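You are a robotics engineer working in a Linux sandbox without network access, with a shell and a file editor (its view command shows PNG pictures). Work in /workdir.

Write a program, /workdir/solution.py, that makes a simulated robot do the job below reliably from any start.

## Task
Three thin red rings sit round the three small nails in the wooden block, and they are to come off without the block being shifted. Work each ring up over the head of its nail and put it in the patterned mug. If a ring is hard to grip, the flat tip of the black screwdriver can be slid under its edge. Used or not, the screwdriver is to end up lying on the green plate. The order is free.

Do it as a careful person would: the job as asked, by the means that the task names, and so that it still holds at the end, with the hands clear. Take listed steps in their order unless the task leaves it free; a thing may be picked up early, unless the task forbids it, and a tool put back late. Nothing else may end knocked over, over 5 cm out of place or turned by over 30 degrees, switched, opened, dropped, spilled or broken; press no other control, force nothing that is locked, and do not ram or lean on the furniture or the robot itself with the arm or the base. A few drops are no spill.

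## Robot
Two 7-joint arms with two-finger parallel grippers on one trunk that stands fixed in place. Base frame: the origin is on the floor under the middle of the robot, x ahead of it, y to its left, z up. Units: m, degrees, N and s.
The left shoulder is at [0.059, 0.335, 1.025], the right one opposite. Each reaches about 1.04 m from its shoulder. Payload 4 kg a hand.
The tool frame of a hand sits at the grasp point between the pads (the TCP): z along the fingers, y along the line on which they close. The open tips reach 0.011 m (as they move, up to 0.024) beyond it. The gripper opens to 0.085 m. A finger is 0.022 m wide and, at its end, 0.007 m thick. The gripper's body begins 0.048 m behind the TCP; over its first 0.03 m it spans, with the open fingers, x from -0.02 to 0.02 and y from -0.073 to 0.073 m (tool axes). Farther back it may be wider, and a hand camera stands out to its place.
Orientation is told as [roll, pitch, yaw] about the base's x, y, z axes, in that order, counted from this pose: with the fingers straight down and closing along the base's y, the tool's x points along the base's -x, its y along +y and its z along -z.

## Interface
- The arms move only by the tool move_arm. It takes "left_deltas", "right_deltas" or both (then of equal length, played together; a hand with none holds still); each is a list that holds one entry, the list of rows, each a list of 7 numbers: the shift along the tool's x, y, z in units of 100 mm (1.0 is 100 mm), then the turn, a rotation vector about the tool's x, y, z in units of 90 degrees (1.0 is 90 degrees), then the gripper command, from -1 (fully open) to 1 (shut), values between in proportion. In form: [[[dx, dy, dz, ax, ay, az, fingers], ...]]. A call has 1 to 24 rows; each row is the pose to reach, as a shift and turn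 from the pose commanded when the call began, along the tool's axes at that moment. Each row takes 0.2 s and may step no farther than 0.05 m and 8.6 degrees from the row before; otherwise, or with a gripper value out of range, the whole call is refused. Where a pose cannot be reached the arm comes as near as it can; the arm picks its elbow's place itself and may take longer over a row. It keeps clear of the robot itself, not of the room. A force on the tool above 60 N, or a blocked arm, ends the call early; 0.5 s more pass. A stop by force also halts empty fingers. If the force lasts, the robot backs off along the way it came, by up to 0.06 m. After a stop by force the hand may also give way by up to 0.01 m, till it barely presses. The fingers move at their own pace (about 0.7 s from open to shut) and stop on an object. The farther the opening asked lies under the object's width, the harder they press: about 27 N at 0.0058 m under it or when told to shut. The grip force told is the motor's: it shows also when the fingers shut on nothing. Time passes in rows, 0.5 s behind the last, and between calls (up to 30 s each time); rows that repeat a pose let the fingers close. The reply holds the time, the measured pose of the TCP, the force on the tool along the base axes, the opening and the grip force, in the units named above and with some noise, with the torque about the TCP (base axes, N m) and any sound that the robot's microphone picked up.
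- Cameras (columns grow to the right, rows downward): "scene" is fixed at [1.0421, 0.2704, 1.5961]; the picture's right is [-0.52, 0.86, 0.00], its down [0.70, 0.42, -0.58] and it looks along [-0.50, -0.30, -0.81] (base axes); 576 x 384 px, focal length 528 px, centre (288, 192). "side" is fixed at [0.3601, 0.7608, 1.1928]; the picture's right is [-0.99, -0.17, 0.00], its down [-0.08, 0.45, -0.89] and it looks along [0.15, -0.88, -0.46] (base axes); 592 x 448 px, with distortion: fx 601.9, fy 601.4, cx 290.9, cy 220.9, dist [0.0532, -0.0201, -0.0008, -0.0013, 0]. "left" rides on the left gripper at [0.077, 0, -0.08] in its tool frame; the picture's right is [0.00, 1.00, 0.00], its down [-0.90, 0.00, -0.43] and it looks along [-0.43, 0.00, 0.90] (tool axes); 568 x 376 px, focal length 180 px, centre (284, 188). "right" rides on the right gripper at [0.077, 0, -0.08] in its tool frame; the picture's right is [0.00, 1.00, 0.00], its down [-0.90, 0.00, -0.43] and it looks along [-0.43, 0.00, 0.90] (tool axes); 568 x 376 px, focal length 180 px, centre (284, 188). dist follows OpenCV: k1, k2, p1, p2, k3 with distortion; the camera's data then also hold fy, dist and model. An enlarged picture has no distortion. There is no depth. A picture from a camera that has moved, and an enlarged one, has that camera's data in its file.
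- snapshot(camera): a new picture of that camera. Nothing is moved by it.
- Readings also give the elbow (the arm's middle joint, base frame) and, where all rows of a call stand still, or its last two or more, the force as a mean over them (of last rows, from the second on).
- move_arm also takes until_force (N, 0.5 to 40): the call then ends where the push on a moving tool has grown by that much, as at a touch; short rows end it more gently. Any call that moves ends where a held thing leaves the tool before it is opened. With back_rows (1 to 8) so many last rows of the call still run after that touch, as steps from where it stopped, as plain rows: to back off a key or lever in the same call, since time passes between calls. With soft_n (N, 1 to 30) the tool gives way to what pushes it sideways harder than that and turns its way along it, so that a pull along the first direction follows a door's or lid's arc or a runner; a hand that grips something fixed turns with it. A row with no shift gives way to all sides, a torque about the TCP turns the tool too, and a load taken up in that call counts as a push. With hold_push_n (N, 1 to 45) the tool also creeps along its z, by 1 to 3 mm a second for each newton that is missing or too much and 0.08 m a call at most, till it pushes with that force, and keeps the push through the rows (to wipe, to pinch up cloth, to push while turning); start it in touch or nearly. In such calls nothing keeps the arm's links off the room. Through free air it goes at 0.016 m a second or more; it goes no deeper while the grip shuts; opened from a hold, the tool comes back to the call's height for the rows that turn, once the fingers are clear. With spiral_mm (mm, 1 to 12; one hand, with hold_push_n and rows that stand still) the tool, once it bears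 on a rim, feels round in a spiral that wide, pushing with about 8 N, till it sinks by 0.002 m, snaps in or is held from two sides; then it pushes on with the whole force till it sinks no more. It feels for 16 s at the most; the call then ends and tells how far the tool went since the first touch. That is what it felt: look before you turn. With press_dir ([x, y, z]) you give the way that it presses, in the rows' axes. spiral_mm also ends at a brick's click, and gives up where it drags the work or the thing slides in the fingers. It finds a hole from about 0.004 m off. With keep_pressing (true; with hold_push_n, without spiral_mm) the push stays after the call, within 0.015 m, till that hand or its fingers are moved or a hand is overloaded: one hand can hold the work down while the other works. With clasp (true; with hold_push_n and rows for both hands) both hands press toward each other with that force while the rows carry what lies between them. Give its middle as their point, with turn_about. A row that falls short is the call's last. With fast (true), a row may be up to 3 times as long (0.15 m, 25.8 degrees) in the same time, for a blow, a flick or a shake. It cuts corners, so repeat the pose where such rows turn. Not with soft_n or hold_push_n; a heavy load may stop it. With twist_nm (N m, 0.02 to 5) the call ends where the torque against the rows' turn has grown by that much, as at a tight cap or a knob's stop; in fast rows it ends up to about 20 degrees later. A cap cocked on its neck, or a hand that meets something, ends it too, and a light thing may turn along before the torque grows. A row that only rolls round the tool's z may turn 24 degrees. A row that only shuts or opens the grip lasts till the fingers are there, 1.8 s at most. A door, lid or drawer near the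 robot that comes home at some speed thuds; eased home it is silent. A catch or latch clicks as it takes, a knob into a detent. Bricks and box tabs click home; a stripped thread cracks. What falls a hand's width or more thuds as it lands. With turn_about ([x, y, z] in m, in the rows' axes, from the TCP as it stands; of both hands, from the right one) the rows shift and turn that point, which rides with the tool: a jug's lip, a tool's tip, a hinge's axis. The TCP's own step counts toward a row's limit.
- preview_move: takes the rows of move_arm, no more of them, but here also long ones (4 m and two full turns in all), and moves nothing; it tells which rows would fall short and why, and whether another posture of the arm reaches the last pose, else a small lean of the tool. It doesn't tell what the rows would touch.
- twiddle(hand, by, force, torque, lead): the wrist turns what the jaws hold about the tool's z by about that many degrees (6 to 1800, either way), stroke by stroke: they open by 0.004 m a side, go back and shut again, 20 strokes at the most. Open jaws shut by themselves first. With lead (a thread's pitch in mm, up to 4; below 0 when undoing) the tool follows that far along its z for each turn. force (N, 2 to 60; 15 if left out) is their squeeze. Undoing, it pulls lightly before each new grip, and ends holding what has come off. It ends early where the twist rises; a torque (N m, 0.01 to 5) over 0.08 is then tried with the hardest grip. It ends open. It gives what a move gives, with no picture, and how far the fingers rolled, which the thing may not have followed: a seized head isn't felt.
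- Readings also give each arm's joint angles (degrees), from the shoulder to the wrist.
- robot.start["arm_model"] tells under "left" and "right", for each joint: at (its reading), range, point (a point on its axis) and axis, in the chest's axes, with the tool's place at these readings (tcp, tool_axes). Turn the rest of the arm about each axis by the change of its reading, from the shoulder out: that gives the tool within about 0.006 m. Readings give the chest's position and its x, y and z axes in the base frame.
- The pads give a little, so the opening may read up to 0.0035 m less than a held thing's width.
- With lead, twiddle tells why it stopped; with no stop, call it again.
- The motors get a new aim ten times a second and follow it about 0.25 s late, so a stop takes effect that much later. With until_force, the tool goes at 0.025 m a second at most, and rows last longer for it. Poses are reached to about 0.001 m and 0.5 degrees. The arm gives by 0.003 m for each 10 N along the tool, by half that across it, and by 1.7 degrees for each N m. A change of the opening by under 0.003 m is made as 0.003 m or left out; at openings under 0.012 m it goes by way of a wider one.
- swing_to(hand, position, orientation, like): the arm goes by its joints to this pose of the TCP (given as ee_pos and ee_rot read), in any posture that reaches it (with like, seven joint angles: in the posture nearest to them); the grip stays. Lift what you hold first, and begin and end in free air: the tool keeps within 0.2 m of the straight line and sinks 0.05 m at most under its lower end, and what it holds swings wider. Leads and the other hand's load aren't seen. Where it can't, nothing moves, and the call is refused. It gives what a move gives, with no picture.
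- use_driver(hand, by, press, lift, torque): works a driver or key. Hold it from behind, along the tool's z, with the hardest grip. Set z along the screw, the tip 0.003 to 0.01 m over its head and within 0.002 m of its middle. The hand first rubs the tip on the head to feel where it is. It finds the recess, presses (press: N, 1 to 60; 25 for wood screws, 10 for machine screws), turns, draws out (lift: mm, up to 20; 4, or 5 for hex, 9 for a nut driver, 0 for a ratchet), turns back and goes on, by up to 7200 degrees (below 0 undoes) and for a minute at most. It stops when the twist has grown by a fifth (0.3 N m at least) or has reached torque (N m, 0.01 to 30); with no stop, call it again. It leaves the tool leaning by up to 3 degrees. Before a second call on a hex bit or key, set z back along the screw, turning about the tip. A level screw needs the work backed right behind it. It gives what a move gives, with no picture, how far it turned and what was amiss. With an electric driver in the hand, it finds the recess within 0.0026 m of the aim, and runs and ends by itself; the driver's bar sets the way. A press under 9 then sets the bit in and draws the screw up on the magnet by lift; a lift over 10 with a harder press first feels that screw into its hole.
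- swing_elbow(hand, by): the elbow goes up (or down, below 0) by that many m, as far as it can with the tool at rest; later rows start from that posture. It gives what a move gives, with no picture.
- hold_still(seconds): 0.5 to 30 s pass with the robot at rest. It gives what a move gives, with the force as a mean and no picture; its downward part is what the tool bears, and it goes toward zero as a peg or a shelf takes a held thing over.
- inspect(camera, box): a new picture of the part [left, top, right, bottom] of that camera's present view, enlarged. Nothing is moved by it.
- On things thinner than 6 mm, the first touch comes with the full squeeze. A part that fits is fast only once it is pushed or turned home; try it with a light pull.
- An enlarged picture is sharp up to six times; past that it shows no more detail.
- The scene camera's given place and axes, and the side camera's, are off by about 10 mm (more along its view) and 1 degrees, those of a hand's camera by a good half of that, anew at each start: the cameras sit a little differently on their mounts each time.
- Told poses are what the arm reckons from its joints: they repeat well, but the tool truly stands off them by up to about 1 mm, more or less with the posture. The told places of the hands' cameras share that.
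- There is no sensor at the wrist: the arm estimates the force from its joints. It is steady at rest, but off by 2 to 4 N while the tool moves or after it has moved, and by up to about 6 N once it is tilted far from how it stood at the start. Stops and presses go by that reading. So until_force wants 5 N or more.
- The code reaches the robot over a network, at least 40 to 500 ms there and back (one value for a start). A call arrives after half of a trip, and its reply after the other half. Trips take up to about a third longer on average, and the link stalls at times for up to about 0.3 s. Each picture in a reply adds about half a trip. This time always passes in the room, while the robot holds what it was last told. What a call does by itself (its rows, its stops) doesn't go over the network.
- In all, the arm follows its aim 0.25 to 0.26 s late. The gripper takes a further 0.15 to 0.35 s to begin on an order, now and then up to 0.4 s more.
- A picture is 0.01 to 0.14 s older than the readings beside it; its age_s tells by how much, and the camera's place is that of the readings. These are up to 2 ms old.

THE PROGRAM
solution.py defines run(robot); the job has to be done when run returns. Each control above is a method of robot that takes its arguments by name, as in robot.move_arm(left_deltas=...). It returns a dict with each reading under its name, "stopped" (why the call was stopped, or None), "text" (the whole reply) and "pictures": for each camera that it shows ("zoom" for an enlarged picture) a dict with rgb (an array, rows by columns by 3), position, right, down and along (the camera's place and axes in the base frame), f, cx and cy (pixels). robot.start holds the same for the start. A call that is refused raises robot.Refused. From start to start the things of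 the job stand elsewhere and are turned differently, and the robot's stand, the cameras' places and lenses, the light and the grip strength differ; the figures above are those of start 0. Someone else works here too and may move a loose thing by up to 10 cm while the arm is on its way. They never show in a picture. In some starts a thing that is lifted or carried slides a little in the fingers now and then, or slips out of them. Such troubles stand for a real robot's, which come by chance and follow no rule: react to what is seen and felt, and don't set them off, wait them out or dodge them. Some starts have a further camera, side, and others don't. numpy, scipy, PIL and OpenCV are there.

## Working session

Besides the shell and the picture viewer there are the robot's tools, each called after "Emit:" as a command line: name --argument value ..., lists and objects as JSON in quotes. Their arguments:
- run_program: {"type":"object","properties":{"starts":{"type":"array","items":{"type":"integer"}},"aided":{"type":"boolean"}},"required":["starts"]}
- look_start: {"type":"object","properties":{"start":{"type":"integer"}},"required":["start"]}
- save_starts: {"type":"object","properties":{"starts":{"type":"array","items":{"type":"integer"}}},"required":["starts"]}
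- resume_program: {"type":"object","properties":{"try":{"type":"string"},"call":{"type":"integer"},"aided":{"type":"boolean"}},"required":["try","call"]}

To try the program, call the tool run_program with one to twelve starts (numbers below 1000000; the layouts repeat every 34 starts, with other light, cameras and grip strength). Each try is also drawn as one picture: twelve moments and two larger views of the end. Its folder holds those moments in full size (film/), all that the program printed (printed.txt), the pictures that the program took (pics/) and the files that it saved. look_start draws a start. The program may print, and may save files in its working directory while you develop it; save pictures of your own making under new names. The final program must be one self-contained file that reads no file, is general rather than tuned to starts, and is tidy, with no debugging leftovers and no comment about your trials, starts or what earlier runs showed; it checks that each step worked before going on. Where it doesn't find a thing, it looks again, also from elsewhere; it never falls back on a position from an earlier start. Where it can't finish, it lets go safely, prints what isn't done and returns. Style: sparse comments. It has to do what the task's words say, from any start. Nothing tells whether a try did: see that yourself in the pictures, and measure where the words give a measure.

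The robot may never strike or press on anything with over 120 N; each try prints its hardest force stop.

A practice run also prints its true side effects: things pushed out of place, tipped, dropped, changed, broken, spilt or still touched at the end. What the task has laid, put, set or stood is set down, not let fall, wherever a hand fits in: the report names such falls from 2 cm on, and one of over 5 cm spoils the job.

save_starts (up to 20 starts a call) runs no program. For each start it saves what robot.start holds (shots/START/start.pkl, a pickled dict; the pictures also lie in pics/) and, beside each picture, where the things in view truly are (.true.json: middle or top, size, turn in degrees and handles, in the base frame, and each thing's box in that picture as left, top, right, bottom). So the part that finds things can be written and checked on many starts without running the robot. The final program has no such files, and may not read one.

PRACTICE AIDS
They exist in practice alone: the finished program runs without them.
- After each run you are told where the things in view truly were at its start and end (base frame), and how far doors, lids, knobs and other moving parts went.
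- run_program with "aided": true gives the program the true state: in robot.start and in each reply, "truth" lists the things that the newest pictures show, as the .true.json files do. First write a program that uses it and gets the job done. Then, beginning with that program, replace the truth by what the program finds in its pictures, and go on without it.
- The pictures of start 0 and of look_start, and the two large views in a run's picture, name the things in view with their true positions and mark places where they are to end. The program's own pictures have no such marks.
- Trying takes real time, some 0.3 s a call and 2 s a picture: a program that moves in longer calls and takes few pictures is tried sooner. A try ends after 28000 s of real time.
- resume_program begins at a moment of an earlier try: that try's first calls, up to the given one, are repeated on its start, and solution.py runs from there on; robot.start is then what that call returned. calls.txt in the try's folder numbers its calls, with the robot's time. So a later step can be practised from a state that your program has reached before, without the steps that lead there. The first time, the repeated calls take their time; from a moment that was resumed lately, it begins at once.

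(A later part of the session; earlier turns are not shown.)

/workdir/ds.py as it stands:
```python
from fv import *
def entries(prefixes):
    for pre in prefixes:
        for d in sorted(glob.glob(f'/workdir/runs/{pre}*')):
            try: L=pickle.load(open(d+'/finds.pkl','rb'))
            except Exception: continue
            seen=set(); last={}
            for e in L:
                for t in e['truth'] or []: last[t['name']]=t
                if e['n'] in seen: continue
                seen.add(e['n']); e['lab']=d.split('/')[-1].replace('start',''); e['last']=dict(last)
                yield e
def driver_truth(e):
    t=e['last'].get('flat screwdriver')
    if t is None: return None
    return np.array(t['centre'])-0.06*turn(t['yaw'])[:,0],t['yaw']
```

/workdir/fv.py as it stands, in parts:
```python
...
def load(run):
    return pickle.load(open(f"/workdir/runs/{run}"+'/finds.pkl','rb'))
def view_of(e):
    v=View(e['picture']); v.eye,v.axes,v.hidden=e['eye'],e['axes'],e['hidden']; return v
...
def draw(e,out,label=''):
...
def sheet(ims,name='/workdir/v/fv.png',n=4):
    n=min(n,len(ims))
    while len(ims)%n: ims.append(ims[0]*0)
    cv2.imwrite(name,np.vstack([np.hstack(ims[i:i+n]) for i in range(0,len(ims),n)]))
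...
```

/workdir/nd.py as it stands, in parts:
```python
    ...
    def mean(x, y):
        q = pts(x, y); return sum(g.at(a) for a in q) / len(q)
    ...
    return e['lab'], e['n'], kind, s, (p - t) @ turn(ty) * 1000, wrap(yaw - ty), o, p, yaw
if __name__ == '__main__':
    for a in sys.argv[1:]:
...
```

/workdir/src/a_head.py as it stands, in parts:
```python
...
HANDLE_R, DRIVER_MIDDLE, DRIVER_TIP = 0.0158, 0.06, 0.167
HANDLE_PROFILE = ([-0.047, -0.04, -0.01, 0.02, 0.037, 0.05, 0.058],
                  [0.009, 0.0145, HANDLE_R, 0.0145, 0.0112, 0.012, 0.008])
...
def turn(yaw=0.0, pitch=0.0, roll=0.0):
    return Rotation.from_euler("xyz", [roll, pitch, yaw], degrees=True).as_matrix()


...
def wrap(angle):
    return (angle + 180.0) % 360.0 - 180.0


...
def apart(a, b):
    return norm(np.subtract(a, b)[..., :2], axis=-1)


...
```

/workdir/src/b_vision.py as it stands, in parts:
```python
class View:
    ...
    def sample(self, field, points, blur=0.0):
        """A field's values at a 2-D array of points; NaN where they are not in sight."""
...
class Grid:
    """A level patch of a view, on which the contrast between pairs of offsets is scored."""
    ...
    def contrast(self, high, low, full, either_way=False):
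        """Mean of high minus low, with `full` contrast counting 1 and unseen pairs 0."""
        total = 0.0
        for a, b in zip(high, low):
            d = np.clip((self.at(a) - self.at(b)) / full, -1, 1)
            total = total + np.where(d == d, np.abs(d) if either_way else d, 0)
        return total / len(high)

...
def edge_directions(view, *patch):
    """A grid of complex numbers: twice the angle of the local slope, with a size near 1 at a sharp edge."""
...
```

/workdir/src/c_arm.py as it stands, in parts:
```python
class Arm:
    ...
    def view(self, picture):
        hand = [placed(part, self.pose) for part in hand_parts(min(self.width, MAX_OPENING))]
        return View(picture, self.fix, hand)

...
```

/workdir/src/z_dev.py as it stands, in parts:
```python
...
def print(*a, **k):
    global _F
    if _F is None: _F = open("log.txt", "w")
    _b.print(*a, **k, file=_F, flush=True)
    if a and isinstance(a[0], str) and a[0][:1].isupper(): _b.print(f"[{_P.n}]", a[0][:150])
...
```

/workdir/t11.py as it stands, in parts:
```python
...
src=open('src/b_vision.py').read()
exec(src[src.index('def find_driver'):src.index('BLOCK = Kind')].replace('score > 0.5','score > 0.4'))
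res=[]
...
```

```bash
cd /workdir && grep -v " ok " v/b.txt | grep -v 011_33 | cut -c1-100 | head -40; python - <<'E'
from fv import *
A=pickle.load(open('v/t11_011_start1.pkl','rb')); B=pickle.load(open('v/t11_011_start3.pkl','rb'))
want={('011_1',19),('011_1',87),('011_1',110),('011_17',61),('011_17',88),('011_17',200),('011_17',220),('011_17',75),('011_33',26),('012_46',38)}
ims=[draw(e,o,e['lab']+' '+l) for e,o,l in A+B if (e['lab'],e['n']) in want]
ims+=[draw(e,o,e['lab']+' '+l) for e,o,l in B if e['lab']=='011_4' and l!='MISS'][:2]
sheet(ims)
E
```

```text
011_4 25 0.04 FALSE 0.145 0.43 [ 1.    0.68 -0.07  0.78  0.22] slant 0.43
011_4 74 0.02 FALSE 0.089 0.44 [-0.07  1.   -0.54  0.04  1.  ] slant 0.1
011_4 75 0.13 FALSE 0.134 0.58 [ 0.73 -1.    0.4   1.    0.08] slant 0.4
011_4 114 0.13 FALSE 0.136 0.55 [ 0.75 -1.    0.38  1.    0.3 ] slant 0.4
011_4 153 0.02 FALSE 0.085 0.44 [-0.32  1.   -0.6  -0.14  1.  ] slant 0.09
011_4 154 0.13 FALSE 0.135 0.55 [ 0.58 -1.    0.3   1.    0.07] slant 0.4
011_4 190 0.13 FALSE 0.018 0.44 [0.81 1.   1.   1.   1.  ] slant 0.86
011_4 193 0.04 FALSE 0.016 0.43 [1. 1. 1. 1. 1.] slant 0.86
011_4 198 0.02 FALSE 0.085 0.49 [-0.3   1.   -0.55  0.02  1.  ] slant 0.09
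011_4 199 0.13 FALSE 0.136 0.57 [ 0.65 -1.    0.33  1.    0.07] slant 0.4
012_46 37 0.02 FALSE 0.017 0.44 [0.49 0.06 1.   1.   0.32] slant 0.26
012_46 38 0.13 FALSE 0.041 0.5 [-0.83  0.41  0.97  0.39  1.  ] slant 0.38
```

View /workdir/v/fv.png

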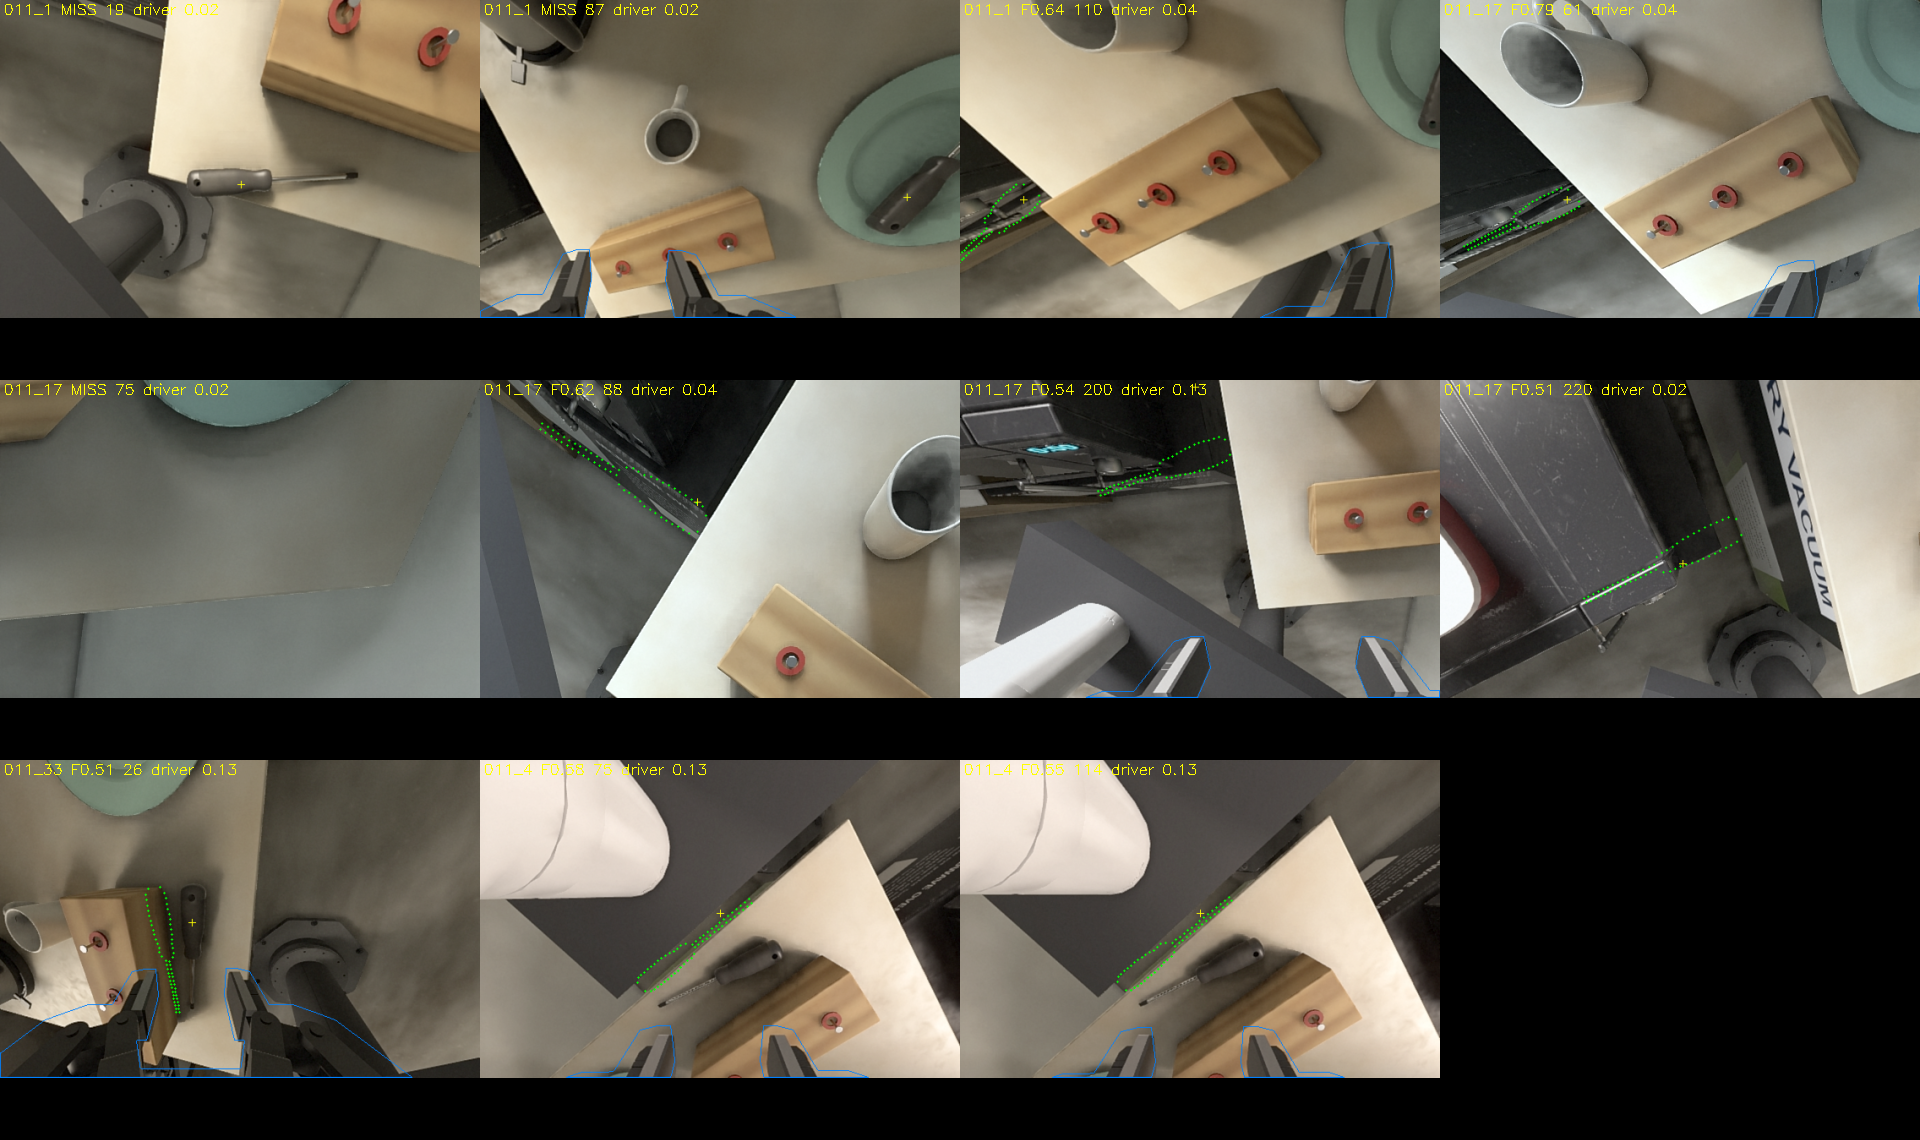

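```bash
cd /workdir && cat > t12.py <<'E'
from ds import *
np.set_printoptions(suppress=True,linewidth=170,precision=2)
rows=[]
for e in entries(['011','012','013']):
    if e['name']!='find_driver': continue
    t=driver_truth(e)
    if t is None or np.abs(t[0]-e['near'])[:2].max()>e['search'] or e['search']!=0.02: continue
    v=view_of(e); p=t[0].copy()
    if apart(v.eye,p)/(v.eye[2]-p[2])>0.6: continue
    def S(x,y):
        pts=(np.column_stack(np.broadcast_arrays(x,y,0.0))@turn(t[1]).T+p)[None]
        return np.array([np.nanmedian(v.sample(f,pts,0.001)) for f in (v.light,v.green,v.grey)])
    x=np.linspace(-0.03,0.02,6)
    h=S(np.r_[x,x],np.repeat([-0.008,0.008],6))
    outs=[S(x,-0.023),S(x,0.023),S(np.array([-0.058,-0.066]),0),S(np.array([0.075,0.085]),0.012),S(np.array([0.075,0.085]),-0.012)]
    key=e['lab']+('P' if p[2]>0.68 else 'T')
    if sum(r[0]==key for r in rows)>=2: continue
    rows.append((key,e['n'],h,np.array(outs)-h))
for k,n,h,o in rows: print(k,n,h,'|',o[0],o[1],o[2])
D=np.vstack([r[3] for r in rows]); D=D[np.isfinite(D).all(1)]
best=[]
for a in np.arange(0,8.1,0.5):
    for b in np.arange(0,5.1,0.5):
        m=D@[1,a,-b]; noise=np.sqrt(1+ (a/3)**2+(b/3)**2)
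        best.append((np.percentile(m,5)/noise,np.percentile(m,[0,2,5,20,50]),a,b))
for r in sorted(best,key=lambda r:-r[0])[:8]: print(r)
E
python t12.py 2>&1 | grep -v Warn | cut -c1-130
```

```text
  return np.array([np.nanmedian(v.sample(f,pts,0.001)) for f in (v.light,v.green,v.grey)])
011_1T 19 [ 4.39 -0.08 -0.22] | [-0.2   0.02 -0.02] [ 0.77 -0.02 -0.1 ] [-0.65  0.01  0.  ]
011_1T 26 [ 4.34 -0.08 -0.22] | [-0.23  0.04  0.07] [ 0.8  -0.02 -0.1 ] [-0.17  0.04  0.07]
011_1P 46 [ 3.6  -0.07 -0.25] | [0.06 0.23 0.19] [0.67 0.23 0.24] [0.94 0.03 0.01]
011_1P 105 [ 3.74 -0.07 -0.23] | [-0.02  0.22  0.17] [0.55 0.23 0.22] [0.86 0.11 0.09]
011_12T 19 [ 3.1  -0.09 -0.23] | [ 0.21 -0.01 -0.07] [ 1.01  0.01 -0.02] [1.13 0.01 0.  ]
011_12T 34 [ 3.18 -0.07 -0.22] | [-0.13 -0.05 -0.14] [ 0.51 -0.   -0.05] [ 0.89  0.   -0.01]
011_17T 19 [ 3.67  0.03 -0.  ] | [ 0.53 -0.01 -0.06] [ 0.38 -0.02 -0.1 ] [ 0.69 -0.02 -0.1 ]
011_17T 27 [ 3.73  0.03 -0.02] | [ 0.51 -0.01 -0.05] [ 0.47 -0.02 -0.08] [ 0.67 -0.02 -0.08]
011_17P 44 [ 3.4   0.03 -0.01] | [0.37 0.2  0.18] [0.82 0.22 0.22] [0.6  0.15 0.11]
011_17P 48 [ 3.41  0.04 -0.02] | [0.13 0.22 0.2 ] [0.78 0.22 0.23] [0.58 0.2  0.18]
011_3T 19 [ 3.72 -0.09 -0.22] | [ 0.37 -0.02 -0.08] [-0.2  -0.05 -0.17] [ 1.22 -0.02 -0.08]
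011_3T 25 [ 3.71 -0.08 -0.22] | [ 0.36 -0.02 -0.09] [ 0.02 -0.05 -0.15] [ 1.12 -0.03 -0.09]
011_33T 19 [ 3.14 -0.11 -0.3 ] | [ 0.26 -0.   -0.05] [ 0.77  0.02 -0.01] [ 0.97  0.02 -0.03]
011_33T 25 [ 3.5 -0.1 -0.3] | [ 0.04 -0.02 -0.07] [ 0.32  0.01 -0.01] [ 0.7   0.01 -0.02]
011_33P 53 [ 3.77 -0.09 -0.24] | [0.06 0.24 0.18] [0.73 0.24 0.21] [0.39 0.15 0.08]
011_33P 57 [ 3.8  -0.09 -0.26] | [0.12 0.24 0.2 ] [0.75 0.24 0.24] [0.54 0.13 0.09]
011_4T 19 [ 3.83 -0.12 -0.26] | [ 0.26 -0.01 -0.07] [-0.29 -0.04 -0.14] [ 1.33 -0.01 -0.05]
011_4T 29 [ 3.58 -0.12 -0.25] | [ 0.25 -0.01 -0.08] [-0.23 -0.04 -0.19] [ 1.51 -0.   -0.04]
012_35T 20 [ 4.24 -0.11 -0.23] | [ 0.01  0.02 -0.01] [ 0.79 -0.02 -0.1 ] [-0.48  0.04  0.05]
012_35T 26 [ 4.19 -0.11 -0.23] | [-0.24  0.04  0.06] [ 0.8  -0.02 -0.11] [-0.24  0.04  0.07]
012_35P 44 [ 3.95 -0.1  -0.23] | [0.08 0.23 0.18] [0.65 0.23 0.21] [0.82 0.11 0.08]
012_37T 20 [ 3.74 -0.1  -0.29] | [ 0.37  0.01 -0.05] [-0.07 -0.02 -0.13] [ 1.12 -0.01 -0.09]
012_37T 26 [ 3.7  -0.09 -0.28] | [ 0.37 -0.   -0.06] [ 0.09 -0.03 -0.15] [ 1.09 -0.03 -0.1 ]
012_37P 44 [ 3.81 -0.08 -0.26] | [0.32 0.23 0.19] [0.78 0.24 0.22] [0.87 0.2  0.2 ]
012_38T 20 [ 3.75 -0.03 -0.15] | [ 0.48 -0.02 -0.08] [ 0.06 -0.04 -0.13] [ 1.24 -0.01 -0.06]
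012_38T 26 [ 3.85 -0.03 -0.13] | [ 0.32 -0.03 -0.1 ] [-0.12 -0.04 -0.15] [ 1.23 -0.02 -0.06]
012_38P 48 [ 3.86 -0.02 -0.12] | [0.7  0.24 0.22] [0.33 0.23 0.18] [0.73 0.16 0.12]
012_46T 20 [ 3.34 -0.08 -0.21] | [ 0.32 -0.02 -0.07] [0.94 0.02 0.01] [1.06 0.02 0.01]
012_46T 26 [ 3.76 -0.07 -0.16] | [-0.25 -0.05 -0.13] [ 0.41  0.   -0.05] [ 0.61  0.   -0.03]
012_51T 20 [ 3.92 -0.05 -0.15] | [ 0.8  -0.01 -0.05] [ 0.37 -0.02 -0.09] [ 0.91 -0.02 -0.09]
012_51T 26 [ 3.84 -0.06 -0.15] | [ 0.85 -0.   -0.05] [ 0.49 -0.01 -0.08] [ 1.   -0.01 -0.09]
012_51P 44 [ 3.86 -0.06 -0.15] | [0.53 0.23 0.2 ] [0.79 0.24 0.23] [0.39 0.13 0.08]
012_67T 20 [ 3.4  -0.12 -0.32] | [0.52 0.03 0.01] [0.88 0.03 0.02] [1.09 0.02 0.01]
012_67T 26 [ 3.69 -0.09 -0.27] | [ 0.17 -0.01 -0.07] [ 0.46 -0.01 -0.05] [ 0.82 -0.01 -0.05]
012_67P 45 [ 3.89 -0.09 -0.26] | [0.18 0.24 0.2 ] [0.72 0.25 0.25] [0.78 0.22 0.22]
013_36T 20 [ 4.17 -0.02 -0.09] | [ 0.05 -0.01 -0.06] [ 0.8  -0.04 -0.12] [ 0.99 -0.03 -0.09]
013_36T 26 [ 4.2  -0.03 -0.09] | [-0.11  0.02 -0.  ] [ 0.85 -0.03 -0.12] [ 0.98 -0.02 -0.1 ]
013_36P 44 [ 4.01 -0.03 -0.11] | [0.19 0.22 0.19] [0.74 0.24 0.22] [0.79 0.16 0.14]
013_39T 20 [ 3.81 -0.09 -0.24] | [ 0.5  -0.   -0.06] [0.41 0.03 0.02] [ 0.85 -0.   -0.06]
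013_39T 26 [ 3.85 -0.08 -0.21] | [ 0.45 -0.02 -0.08] [ 0.08  0.01 -0.03] [ 0.74 -0.02 -0.08]
013_39P 45 [ 3.78 -0.08 -0.23] | [0.03 0.24 0.21] [0.77 0.25 0.24] [0.59 0.17 0.14]
013_40T 20 [ 3.79 -0.07 -0.19] | [ 0.46 -0.02 -0.11] [ 0.26 -0.02 -0.1 ] [ 1.19  0.   -0.05]
013_40T 26 [ 3.66 -0.06 -0.19] | [ 0.45 -0.03 -0.11] [ 0.4  -0.03 -0.1 ] [ 1.43 -0.   -0.01]
013_40P 44 [ 4.04 -0.05 -0.15] | [0.06 0.22 0.17] [0.68 0.23 0.21] [0.75 0.12 0.07]
013_41T 20 [ 4.19 -0.04 -0.13] | [ 0.34 -0.01 -0.06] [ 0.44 -0.   -0.07] [ 0.75 -0.01 -0.1 ]
013_41T 26 [ 4.22 -0.04 -0.14] | [ 0.38  0.   -0.04] [ 0.4   0.   -0.05] [ 0.85 -0.01 -0.09]
013_41P 44 [ 3.99 -0.03 -0.13] | [0.64 0.24 0.22] [0.47 0.25 0.21] [0.54 0.14 0.09]
013_42T 20 [ 3.64 -0.14 -0.31] | [ 0.34  0.01 -0.06] [-0.12 -0.03 -0.16] [ 0.72 -0.02 -0.11]
013_42T 26 [ 3.76 -0.14 -0.31] | [ 0.35  0.   -0.05] [-0.15 -0.04 -0.16] [ 0.63 -0.03 -0.1 ]
013_42P 44 [ 3.55 -0.12 -0.29] | [0.36 0.21 0.19] [0.39 0.23 0.23] [0.83 0.16 0.15]
013_43T 20 [ 3.96 -0.1  -0.22] | [ 0.45 -0.02 -0.09] [-0.02 -0.01 -0.1 ] [ 0.82 -0.01 -0.09]
013_43T 26 [ 3.75 -0.11 -0.24] | [ 0.54 -0.02 -0.08] [ 0.06 -0.01 -0.09] [ 0.97 -0.02 -0.06]
013_43P 45 [ 3.71 -0.1  -0.25] | [0.24 0.23 0.23] [0.86 0.24 0.25] [0.29 0.14 0.09]
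013_44T 20 [ 3.89 -0.1  -0.24] | [ 0.21 -0.01 -0.07] [ 0.22 -0.01 -0.09] [ 0.67 -0.01 -0.09]
013_44T 26 [ 3.94 -0.09 -0.22] | [ 0.2  -0.01 -0.09] [ 0.25 -0.01 -0.11] [ 0.7  -0.01 -0.09]
013_44P 44 [ 3.7  -0.1  -0.25] | [0.73 0.25 0.25] [0.64 0.25 0.26] [0.8  0.2  0.19]
013_45T 20 [ 3.44 -0.05 -0.18] | [0.78 0.02 0.01] [ 0.53 -0.02 -0.07] [ 0.83 -0.02 -0.07]
013_45T 26 [ 3.46 -0.05 -0.18] | [0.59 0.02 0.03] [ 0.53 -0.02 -0.08] [ 0.91 -0.02 -0.06]
013_45P 44 [ 3.43 -0.05 -0.18] | [0.5  0.22 0.21] [0.6  0.22 0.22] [0.77 0.13 0.11]
013_46T 20 [ 3.36 -0.09 -0.2 ] | [ 0.27 -0.02 -0.09] [0.93 0.03 0.  ] [ 1.03  0.02 -0.  ]
013_46T 26 [ 3.69 -0.06 -0.17] | [-0.05 -0.04 -0.11] [ 0.52  0.   -0.04] [ 0.68 -0.   -0.02]
013_46P 47 [ 3.63 -0.06 -0.16] | [0.46 0.21 0.18] [0.54 0.23 0.23] [0.66 0.2  0.19]
013_47T 20 [ 3.97 -0.05 -0.17] | [ 0.19 -0.03 -0.13] [ 0.17 -0.04 -0.14] [ 1.16 -0.02 -0.07]
013_47T 26 [ 3.94 -0.05 -0.15] | [ 0.26 -0.04 -0.15] [ 0.3  -0.04 -0.14] [ 1.2  -0.03 -0.09]
013_47P 44 [ 3.57 -0.06 -0.19] | [0.57 0.23 0.21] [0.43 0.22 0.2 ] [0.72 0.13 0.1 ]
(np.float64(0.1258717447625407), array([-0.59,  0.  ,  0.35,  0.66,  0.92]), np.float64(6.0), np.float64(5.0))
(np.float64(0.12575522562068042), array([-0.6 , -0.02,  0.31,  0.62,  0.86]), np.float64(5.0), np.float64(4.5))
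(np.float64(0.1240627465289584), array([-0.6 , -0.01,  0.33,  0.66,  0.88]), np.float64(5.5), np.float64(5.0))
(np.float64(0.11635141177195726), array([-0.61, -0.04,  0.26,  0.59,  0.84]), np.float64(4.5), np.float64(4.0))
(np.float64(0.11429353658063728), array([-0.61, -0.05,  0.23,  0.57,  0.82]), np.float64(4.0), np.float64(3.5))
(np.float64(0.11387186422900523), array([-0.59, -0.01,  0.29,  0.63,  0.9 ]), np.float64(5.5), np.float64(4.5))
(np.float64(0.11343773452677865), array([-0.6 , -0.02,  0.29,  0.6 ,  0.83]), np.float64(5.0), np.float64(5.0))
(np.float64(0.1118054799424429), array([-0.58,  0.01,  0.33,  0.67,  0.95]), np.float64(6.5), np.float64(5.0))
```

```bash
cd /workdir && cat > t13.py <<'E'
from ds import *
from scipy.ndimage import maximum_filter
np.set_printoptions(suppress=True,linewidth=170,precision=2)
NAMES='hmin hmax smin smax step butt dark0 dsmin dsmax dbutt dnmin dnmax scon hin'.split()
def cues(view,near,search,step,yaws):
    patch = near, search, DRIVER_TIP, step
    black=4.5*view.grey-5*view.green-view.light
    edges, dark, blk = edge_directions(view, *patch), Grid(view, -view.light, *patch), Grid(view, black, *patch)
    on_handle, on_shaft = np.linspace(-0.036, 0.05, 9), np.linspace(0.068, 0.158, 8)
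    def row(x, y): return np.column_stack(np.broadcast_arrays(x, y, 0.0)) @ turn(yaw).T
    def across(points): return -(sum(map(edges.at, points)) * np.complex64(np.exp(-2j * np.radians(yaw)))).real / len(points)
    for yaw in yaws:
        slant = np.abs((near - view.eye) @ turn(yaw)) / (view.eye - near)[2]
        sides = np.hypot(1, slant[1]) * np.array([-1, 1])
        handle = [across(row(on_handle, side * np.interp(on_handle, *HANDLE_PROFILE))) for side in sides]
        shaft = [across(row(on_shaft, side * 0.0028)) for side in sides]
        step_across = dark.contrast(row(on_shaft[1::2], -0.008), row(on_shaft[1::2], 0.008), 0.5, True)
        butt=-across(row(HANDLE_PROFILE[0][0] - 0.009 * slant[0], [-0.006, 0, 0.006]))
        d0=dark.contrast(row(on_handle[1::2], 0), row([0.085, 0.085, 0.11, 0.11], [-0.014, 0.014] * 2), 0.4)
        x=np.linspace(-0.032,0.02,4)
        ds=[blk.contrast(row(x,0.009*s),row(x,0.022*s),0.5) for s in sides]
        db=blk.contrast(row([-0.037,-0.02],0),row([-0.056-0.009*slant[0],-0.066-0.009*slant[0]],0),0.5)
        dn=[blk.contrast(row([0.04,0.052],0),row([0.072,0.085],0.011*s),0.5) for s in sides]
        sc=np.minimum(*[dark.contrast(row(on_shaft[1::2],0),row(on_shaft[1::2],0.009*s),0.25,True) for s in sides])
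        hin=blk.contrast(row(x[:2],0),row(x[2:],0),0.5,True)
        yield edges,np.stack([np.minimum(*handle),np.maximum(*handle),np.minimum(*shaft),np.maximum(*shaft),step_across,butt,d0,np.minimum(*ds),np.maximum(*ds),db,np.minimum(*dn),np.maximum(*dn),sc,hin],-1).astype(np.float32)
def s_old(c):
    q=np.stack([c[...,0],c[...,2]-0.3*c[...,4],c[...,5],c[...,6]],-1); return 0.7*q.mean(-1)+0.3*q.min(-1)
def s_dark(c): return c[...,7:12].mean(-1)
if __name__=='__main__':
    part=int(sys.argv[1]); out=[]; count={}
    for i,e in enumerate(x for x in entries(['011','012','013']) if x['name']=='find_driver'):
        t=driver_truth(e); v=view_of(e)
        inside=t is not None and np.abs(t[0]-e['near'])[:2].max()<e['search']
        key=(e['lab'],tuple(np.round(v.eye,1)),tuple(np.round(e['near'],1)),e['search'])
        if key in count: continue
        count[key]=1
        if len(count)%2!=part: continue
        yaws=np.arange(-180,180,3); search=max(e['search'],0.06)
        C=[];
        for g,c in cues(v,e['near'],search,0.002,yaws): C.append(c)
        C=np.array(C); P=g.points
        neg=[]; pos=None
        near_true=np.zeros(C.shape[:3],bool)
        if t is not None:
            d=(P-t[0])@turn(t[1]); dy=np.abs(wrap(yaws-t[1]))[:,None,None]
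            near_true=(np.abs(d[...,0])<0.035)&(np.abs(d[...,1])<0.015)&(dy<15)
            tight=(np.abs(d[...,0])<0.008)&(np.abs(d[...,1])<0.005)&(dy<4)
            if inside and tight.any():
                s=np.where(tight,s_old(C)+0.5*s_dark(C),-9); pos=C[np.unravel_index(s.argmax(),s.shape)]
        for s in (s_old(C),s_old(C)+s_dark(C),s_old(C)+0.4*s_dark(C)):
            s=np.where(near_true,-9,s); m=(maximum_filter(s,(7,9,9),mode='wrap')==s); idx=np.argwhere(m); idx=idx[np.argsort(-s[m])[:15]]
            neg+=[C[tuple(j)] for j in idx]
        slant=apart(v.eye,e['near'])/(v.eye[2]-e['near'][2])
        out.append((e['lab'],e['n'],e['search'],slant,pos,np.array(neg)))
        pickle.dump(out,open(f'v/cues{part}.pkl','wb'))
    print(len(out))
E
(timeout 570 python t13.py 0 &) ; timeout 570 python t13.py 1; sleep 10; ls -la v/cues*
```

```text
-rw-r--r-- 1 agent agent 233949 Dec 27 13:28 v/cues0.pkl
-rw-r--r-- 1 agent agent 218196 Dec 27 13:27 v/cues1.pklbash:  4526 Killed                     timeout 570 python t13.py 1
```

```bash
cd /workdir && free -g | head -2; sleep 120; pgrep -f t13.py; python - <<'E'
import pickle
for p in (0,1):
    o=pickle.load(open(f'v/cues{p}.pkl','rb')); print(len(o),o[-1][:3])
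E
```

```text
               total        used        free      shared  buff/cache   available
Mem:               3           2           1           0           0           1
125 ('013_47', 26, 0.02)
83 ('011_33', 232, 0.02)
```

```bash
cd /workdir && sed -i 's/if len(count)%2!=part: continue/if len(count)%2!=part or (len(sys.argv)>2 and e["lab"][:6] in ("011_1","011_12","011_17","011_3","011_33")): continue/; s/cues{part}.pkl/cues{part+2*(len(sys.argv)>2)}.pkl/' t13.py && timeout 570 python t13.py 1 rest; cat > t14.py <<'E'
from t13 import *
from scipy.optimize import minimize
O=sum((pickle.load(open(f'v/cues{p}.pkl','rb')) for p in (0,1,3)),[])
pos=[(l,n,s,sl,p) for l,n,s,sl,p,_ in O if p is not None and sl<0.62]
P=np.array([p[-1] for p in pos]); N=np.vstack([o[-1] for o in O]); Nl=sum(([o[:4]]*len(o[-1]) for o in O),[])
print(len(P),len(N)); print(NAMES); print(np.percentile(P,[0,5,50],axis=0)); print(np.percentile(N,[50,95],axis=0))
def rep(name,f):
    sp,sn=f(P),f(N); print(name,'pos',np.sort(sp)[:8],'neg',np.sort(sn)[::-1][:8], np.percentile(sn,[99,90]))
    print('   ',[pos[i][:2] for i in np.argsort(sp)[:6]],[Nl[i][:2] for i in np.argsort(-sn)[:8]])
if __name__=='__main__':
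    rep('old',s_old); rep('old+dark',lambda c:(s_old(c)+0.5*s_dark(c))/1.5)
    def loss(w):
        return np.logaddexp(0,-(P@w[:-1]+w[-1])).mean()+10*np.logaddexp(0,N@w[:-1]+w[-1]).mean()+0.0005*(w[:-1]**2).sum()
    w=minimize(loss,np.zeros(P.shape[1]+1)).x; print(dict(zip(NAMES,w.round(1))),w[-1]); rep('lr',lambda c:c@w[:-1]+w[-1])
E
python t14.py
```

```text
43
99 11295
['hmin', 'hmax', 'smin', 'smax', 'step', 'butt', 'dark0', 'dsmin', 'dsmax', 'dbutt', 'dnmin', 'dnmax', 'scon', 'hin']
[[ 0.45  0.5   0.23  0.3   0.02  0.    0.27 -0.21  0.59  0.    0.6   0.73  0.07  0.  ]
 [ 0.53  0.61  0.59  0.66  0.07  0.38  0.73  0.24  0.84  0.96  1.    1.    0.28  0.09]
 [ 0.79  0.84  0.78  0.84  0.23  0.83  1.    0.9   1.    1.    1.    1.    0.56  0.29]]
[[0.15 0.34 0.14 0.18 0.22 0.35 0.92 0.15 0.61 0.78 0.65 1.   0.25 0.51]
 [0.58 0.83 0.74 0.83 0.83 0.92 1.   0.85 1.   1.   1.   1.   0.76 1.  ]]
old pos [0.36 0.36 0.39 0.43 0.47 0.47 0.48 0.56] neg [0.89 0.89 0.85 0.84 0.83 0.81 0.81 0.81] [0.58 0.41]
    [('011_33', 67), ('011_33', 66), ('011_1', 19), ('011_1', 26), ('012_35', 26), ('012_35', 20)] [('011_17', 61), ('011_17', 61), ('011_33', 122), ('011_17', 260), ('011_33', 122), ('011_33', 121), ('011_33', 122), ('011_17', 61)]
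old+dark pos [0.45 0.46 0.51 0.55 0.56 0.61 0.63 0.65] neg [0.8  0.8  0.78 0.77 0.77 0.77 0.76 0.76] [0.62 0.51]
    [('011_33', 67), ('011_33', 66), ('011_1', 26), ('011_1', 19), ('012_35', 26), ('012_35', 20)] [('011_17', 61), ('011_17', 61), ('011_33', 122), ('011_33', 100), ('011_33', 100), ('011_33', 100), ('011_17', 84), ('011_17', 84)]
{'hmin': np.float64(6.4), 'hmax': np.float64(0.7), 'smin': np.float64(5.6), 'smax': np.float64(3.3), 'step': np.float64(-2.7), 'butt': np.float64(3.7), 'dark0': np.float64(-1.3), 'dsmin': np.float64(1.2), 'dsmax': np.float64(2.2), 'dbutt': np.float64(0.5), 'dnmin': np.float64(5.7), 'dnmax': np.float64(-0.3), 'scon': np.float64(-2.0), 'hin': np.float64(-1.2)} -16.458951456928062
lr pos [-1.43 -0.89  0.07  0.17  0.2   0.3   0.32  0.35] neg [4.16 4.16 3.9  2.1  2.1  2.1  2.04 2.04] [-1.57 -4.98]
    [('011_4', 93), ('011_4', 75), ('011_33', 67), ('011_4', 29), ('011_33', 66), ('011_4', 30)] [('011_17', 61), ('011_17', 61), ('011_33', 122), ('011_33', 100), ('011_33', 100), ('011_33', 100), ('011_17', 84), ('011_17', 84)]
```

```bash
cd /workdir && cat > t15.py <<'E'
from t13 import *
w=np.array([6.4,0.7,5.6,3.3,-2.7,3.7,-1.3,1.2,2.2,0.5,5.7,-0.3,-2,-1.2])
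want={('011_17',61),('011_33',122),('011_33',100),('011_17',84),('011_17',260),('011_4',93),('011_4',75),('011_33',67),('011_4',29),('011_1',19),('012_35',26),('012_35',20)}
ims=[]
for e in entries(['011','012_start35']):
    if (e['lab'],e['n']) in want and e['name']=='find_driver':
        yaws=np.arange(-180,180,3); best=None
        for yaw,(g,c) in zip(yaws,cues(view_of(e),e['near'],min(max(e['search'],0.06),0.1),0.002,yaws)):
            p,s=g.best(c@w-16.46)
            if best is None or s>best[2]: best=(p,yaw,s)
        t=driver_truth(e); print(e['lab'],e['n'],best,t)
        ims.append(draw(e,best,e['lab']+' %.1f'%best[2]))
sheet(ims)
E
python t15.py
```

```text
011_1 19 (array([0.37, 0.  , 0.67]), np.int64(-30), np.float64(1.8259176039695753)) (array([ 0.37, -0.  ,  0.67]), -27.0)
011_17 61 (array([0.36, 0.33, 0.67]), np.int64(132), np.float64(5.852361875176431)) (array([ 0.72, -0.11,  0.69]), 75.0)
011_17 84 (array([ 0.73, -0.13,  0.68]), np.int64(75), np.float64(2.9222597801685346)) (array([ 0.72, -0.11,  0.69]), 75.0)
011_17 260 (array([0.35, 0.31, 0.67]), np.int64(129), np.float64(2.0518909597396835)) (array([ 0.72, -0.11,  0.69]), 75.0)
011_33 67 (array([ 0.68, -0.21,  0.68]), np.int64(45), np.float64(0.044990357160568095)) (array([ 0.68, -0.21,  0.69]), 45.0)
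011_33 100 (array([ 0.69, -0.22,  0.67]), np.int64(48), np.float64(2.740614315271376)) (array([ 0.68, -0.21,  0.69]), 45.0)
011_33 122 (array([0.36, 0.32, 0.67]), np.int64(132), np.float64(4.863794901371001)) (array([ 0.68, -0.21,  0.69]), 45.0)
011_4 29 (array([ 0.25, -0.3 ,  0.67]), np.int64(-105), np.float64(0.13100459218025406)) (array([ 0.25, -0.31,  0.67]), -102.0)
011_4 75 (array([ 0.24, -0.31,  0.67]), np.int64(-99), np.float64(-0.2227449944615394)) (array([ 0.25, -0.31,  0.67]), -102.0)
011_4 93 (array([ 0.25, -0.31,  0.67]), np.int64(-99), np.float64(0.005073645114897829)) (array([ 0.25, -0.31,  0.67]), -102.0)
012_35 20 (array([0.37, 0.  , 0.67]), np.int64(-30), np.float64(2.8760703706741353)) (array([ 0.37, -0.  ,  0.67]), -27.0)
012_35 26 (array([ 0.37, -0.  ,  0.67]), np.int64(-27), np.float64(1.4929546707868546)) (array([ 0.37, -0.  ,  0.67]), -27.0)
```

View /workdir/v/fv.png

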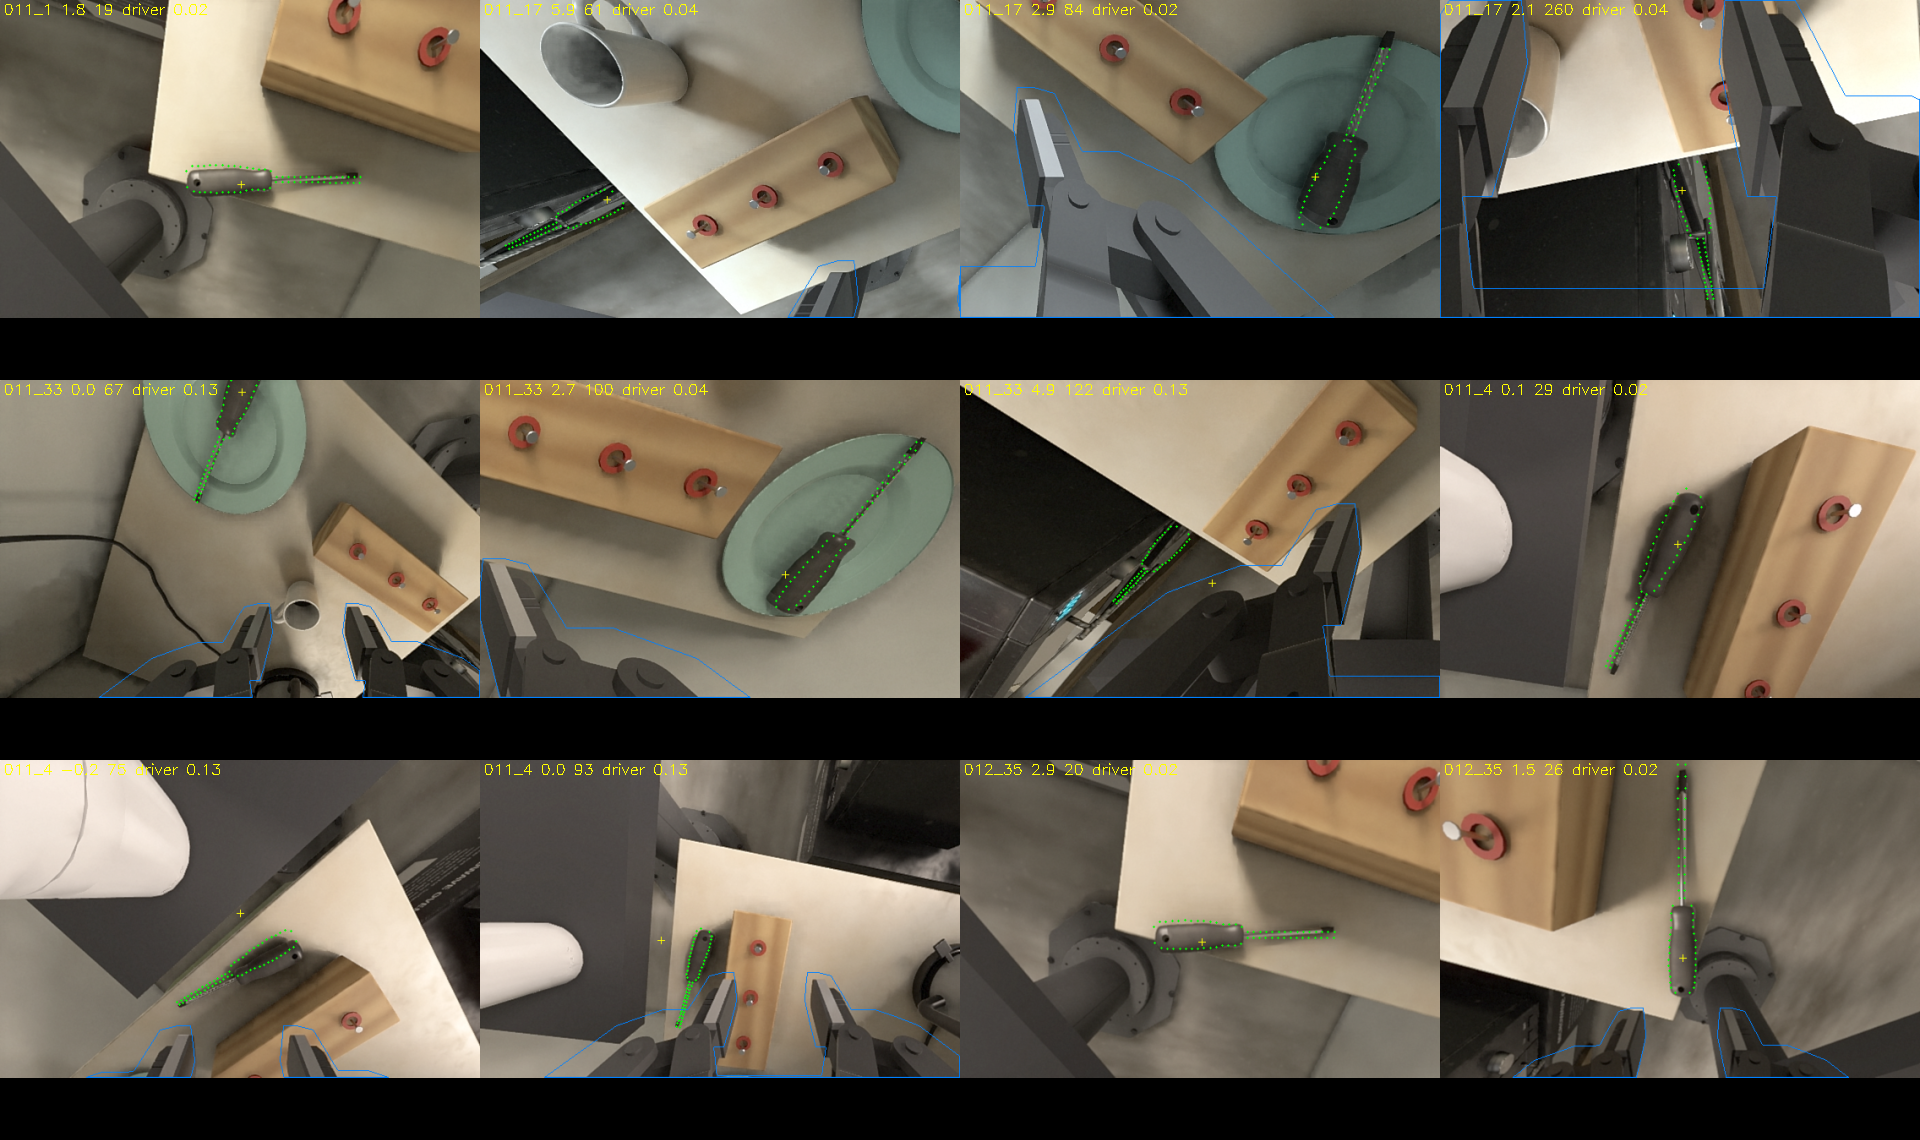

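```bash
cd /workdir && cat > t16.py <<'E'
from t14 import *
import t14
keep=np.array([l[3]<0.8 for l in Nl]); t14.N=N[keep]; t14.Nl=[l for l,k in zip(Nl,keep) if k]
I={n:i for i,n in enumerate(NAMES)}
def mk(**w): return lambda c: sum(v*(c[...,I[k]] if k!='ds' else (c[...,7]+c[...,8])/2) for k,v in w.items())
t14.rep('a',mk(hmin=.25,smin=.3,step=-.12,butt=.14,ds=.12,dnmin=.19))
t14.rep('b',mk(hmin=.25,smin=.3,step=-.1,butt=.15,dnmin=.3))
t14.rep('c',mk(hmin=.25,smin=.25,step=-.1,butt=.15,ds=.15,dnmin=.2))
t14.rep('d',mk(hmin=.25,smin=.25,butt=.15,ds=.15,dnmin=.2))
t14.rep('e',mk(hmin=.25,smin=.25,step=-.1,butt=.1,ds=.15,dbutt=0.05,dnmin=.2))
t14.rep('f',mk(hmin=.2,smin=.2,step=-.1,butt=.2,ds=.2,dnmin=.2))
t14.rep('old',s_old)
E
python t16.py | tail -14
```

```text
a pos [0.58 0.59 0.6  0.61 0.62 0.62 0.62 0.64] neg [0.64 0.64 0.64 0.64 0.62 0.62 0.62 0.61] [0.56 0.46]
    [('011_4', 93), ('011_1', 26), ('011_4', 75), ('012_35', 26), ('011_33', 67), ('011_33', 66)] [('013_46', 26), ('013_46', 26), ('011_12', 19), ('011_12', 19), ('011_12', 19), ('013_40', 44), ('013_40', 44), ('011_12', 23)]
b pos [0.6  0.66 0.66 0.66 0.66 0.67 0.67 0.68] neg [0.7  0.7  0.69 0.69 0.68 0.67 0.67 0.67] [0.62 0.5 ]
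    [('011_4', 93), ('011_33', 67), ('011_1', 26), ('011_33', 66), ('011_4', 64), ('011_4', 75)] [('011_1', 47), ('011_1', 47), ('013_40', 44), ('013_40', 44), ('013_40', 44), ('011_1', 115), ('011_1', 115), ('011_1', 115)]
c pos [0.6  0.61 0.61 0.61 0.61 0.61 0.65 0.65] neg [0.66 0.66 0.65 0.65 0.64 0.63 0.63 0.63] [0.58 0.49]
    [('011_1', 26), ('011_33', 67), ('012_35', 26), ('011_33', 66), ('011_4', 75), ('011_4', 93)] [('011_12', 19), ('011_12', 19), ('013_46', 26), ('013_46', 26), ('011_12', 19), ('011_17', 161), ('011_12', 23), ('011_12', 23)]
d pos [0.64 0.64 0.65 0.67 0.67 0.67 0.68 0.68] neg [0.72 0.71 0.71 0.7  0.7  0.7  0.7  0.7 ] [0.62 0.52]
    [('011_33', 67), ('011_33', 66), ('011_4', 93), ('011_4', 75), ('011_1', 26), ('012_35', 26)] [('011_17', 217), ('013_46', 26), ('013_46', 26), ('011_4', 64), ('011_4', 64), ('011_17', 217), ('011_17', 217), ('011_4', 64)]
e pos [0.6  0.61 0.61 0.62 0.62 0.64 0.66 0.67] neg [0.67 0.67 0.67 0.66 0.66 0.66 0.66 0.65] [0.6 0.5]
    [('011_1', 26), ('011_33', 67), ('011_33', 66), ('011_4', 75), ('011_4', 93), ('012_35', 26)] [('011_12', 19), ('011_12', 19), ('011_12', 19), ('013_46', 26), ('013_46', 26), ('011_33', 63), ('011_33', 63), ('011_12', 23)]
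f pos [0.57 0.57 0.57 0.58 0.62 0.63 0.65 0.66] neg [0.67 0.67 0.66 0.66 0.66 0.66 0.66 0.65] [0.62 0.51]
    [('011_1', 26), ('011_33', 67), ('011_33', 66), ('012_35', 26), ('011_4', 75), ('011_1', 19)] [('011_12', 19), ('011_12', 19), ('011_4', 25), ('011_4', 25), ('012_35', 44), ('012_35', 44), ('011_12', 19), ('013_36', 44)]
old pos [0.36 0.36 0.39 0.43 0.47 0.47 0.48 0.56] neg [0.73 0.68 0.68 0.66 0.65 0.65 0.65 0.65] [0.56 0.42]
    [('011_33', 67), ('011_33', 66), ('011_1', 19), ('011_1', 26), ('012_35', 26), ('012_35', 20)] [('011_17', 88), ('011_33', 25), ('011_17', 88), ('011_33', 26), ('011_33', 54), ('011_4', 75), ('011_4', 75), ('013_46', 26)]
```

```bash
cd /workdir && cat >> t16.py <<'E'
print()
for name,f in dict(a=mk(hmin=.25,smin=.3,step=-.12,butt=.14,ds=.12,dnmin=.19),c=mk(hmin=.25,smin=.25,step=-.1,butt=.15,ds=.15,dnmin=.2),c2=mk(hmin=.25,smin=.25,step=-.15,butt=.15,ds=.15,dnmin=.2,hin=-.1),g=mk(hmin=.3,smin=.25,step=-.1,butt=.1,ds=.15,dnmin=.2)).items():
    m=sorted((round(float(f(p)-f(n).max()),2),round(float(f(p)),2),l,k) for l,k,s,sl,p,n in O if p is not None and sl<0.8)
    z=sorted(((round(float(f(n).max()),2),l,k,round(sl,1)) for l,k,s,sl,p,n in O if p is None and sl<0.8),reverse=True)
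    print(name,m[:7]); print('  ',z[:9])
E
python t16.py | tail -8 | sed 's/np.float64//g'
```

```text
a [(0.02, 0.6, '011_4', 75), (0.05, 0.51, '011_4', 184), (0.08, 0.58, '011_4', 93), (0.08, 0.66, '011_4', 64), (0.1, 0.55, '011_4', 181), (0.11, 0.68, '012_46', 38), (0.12, 0.64, '011_4', 30)]
   [(0.6, '011_33', 63, (0.7)), (0.6, '011_17', 217, (0.3)), (0.6, '011_17', 161, (0.2)), (0.57, '011_17', 216, (0.3)), (0.56, '011_4', 74, (0.1)), (0.56, '011_4', 25, (0.4)), (0.56, '011_17', 224, (0.4)), (0.56, '011_17', 191, (0.1)), (0.55, '011_4', 177, (0.6))]
c [(0.03, 0.61, '011_4', 75), (0.06, 0.53, '011_4', 184), (0.06, 0.67, '011_4', 64), (0.07, 0.61, '011_4', 93), (0.1, 0.58, '011_4', 181), (0.1, 0.65, '011_4', 30), (0.11, 0.66, '011_4', 33)]
   [(0.63, '011_17', 161, (0.2)), (0.62, '011_17', 217, (0.3)), (0.61, '011_4', 25, (0.4)), (0.61, '011_33', 63, (0.7)), (0.59, '011_17', 154, (0.0)), (0.58, '011_17', 271, (0.4)), (0.58, '011_17', 224, (0.4)), (0.58, '011_17', 221, (0.1)), (0.57, '011_4', 74, (0.1))]
c2 [(0.02, 0.53, '011_4', 75), (0.04, 0.55, '011_4', 93), (0.07, 0.56, '011_4', 30), (0.07, 0.63, '011_4', 64), (0.08, 0.49, '011_4', 184), (0.08, 0.59, '011_4', 33), (0.09, 0.63, '012_38', 20)]
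   [(0.58, '011_17', 161, (0.2)), (0.57, '011_17', 217, (0.3)), (0.56, '011_33', 63, (0.7)), (0.55, '012_46', 76, (0.1)), (0.54, '011_17', 271, (0.4)), (0.53, '011_4', 74, (0.1)), (0.53, '011_4', 25, (0.4)), (0.52, '011_17', 154, (0.0)), (0.51, '011_33', 107, (0.3))]
g [(-0.01, 0.6, '011_4', 75), (0.05, 0.64, '011_4', 30), (0.06, 0.6, '011_4', 93), (0.07, 0.56, '011_4', 184), (0.07, 0.66, '011_4', 64), (0.09, 0.65, '011_4', 29), (0.09, 0.65, '011_4', 33)]
   [(0.67, '011_33', 63, (0.7)), (0.66, '011_17', 161, (0.2)), (0.62, '011_17', 217, (0.3)), (0.62, '011_17', 154, (0.0)), (0.6, '011_4', 74, (0.1)), (0.6, '011_17', 224, (0.4)), (0.59, '011_4', 25, (0.4)), (0.59, '011_17', 271, (0.4)), (0.59, '011_17', 221, (0.1))]
```

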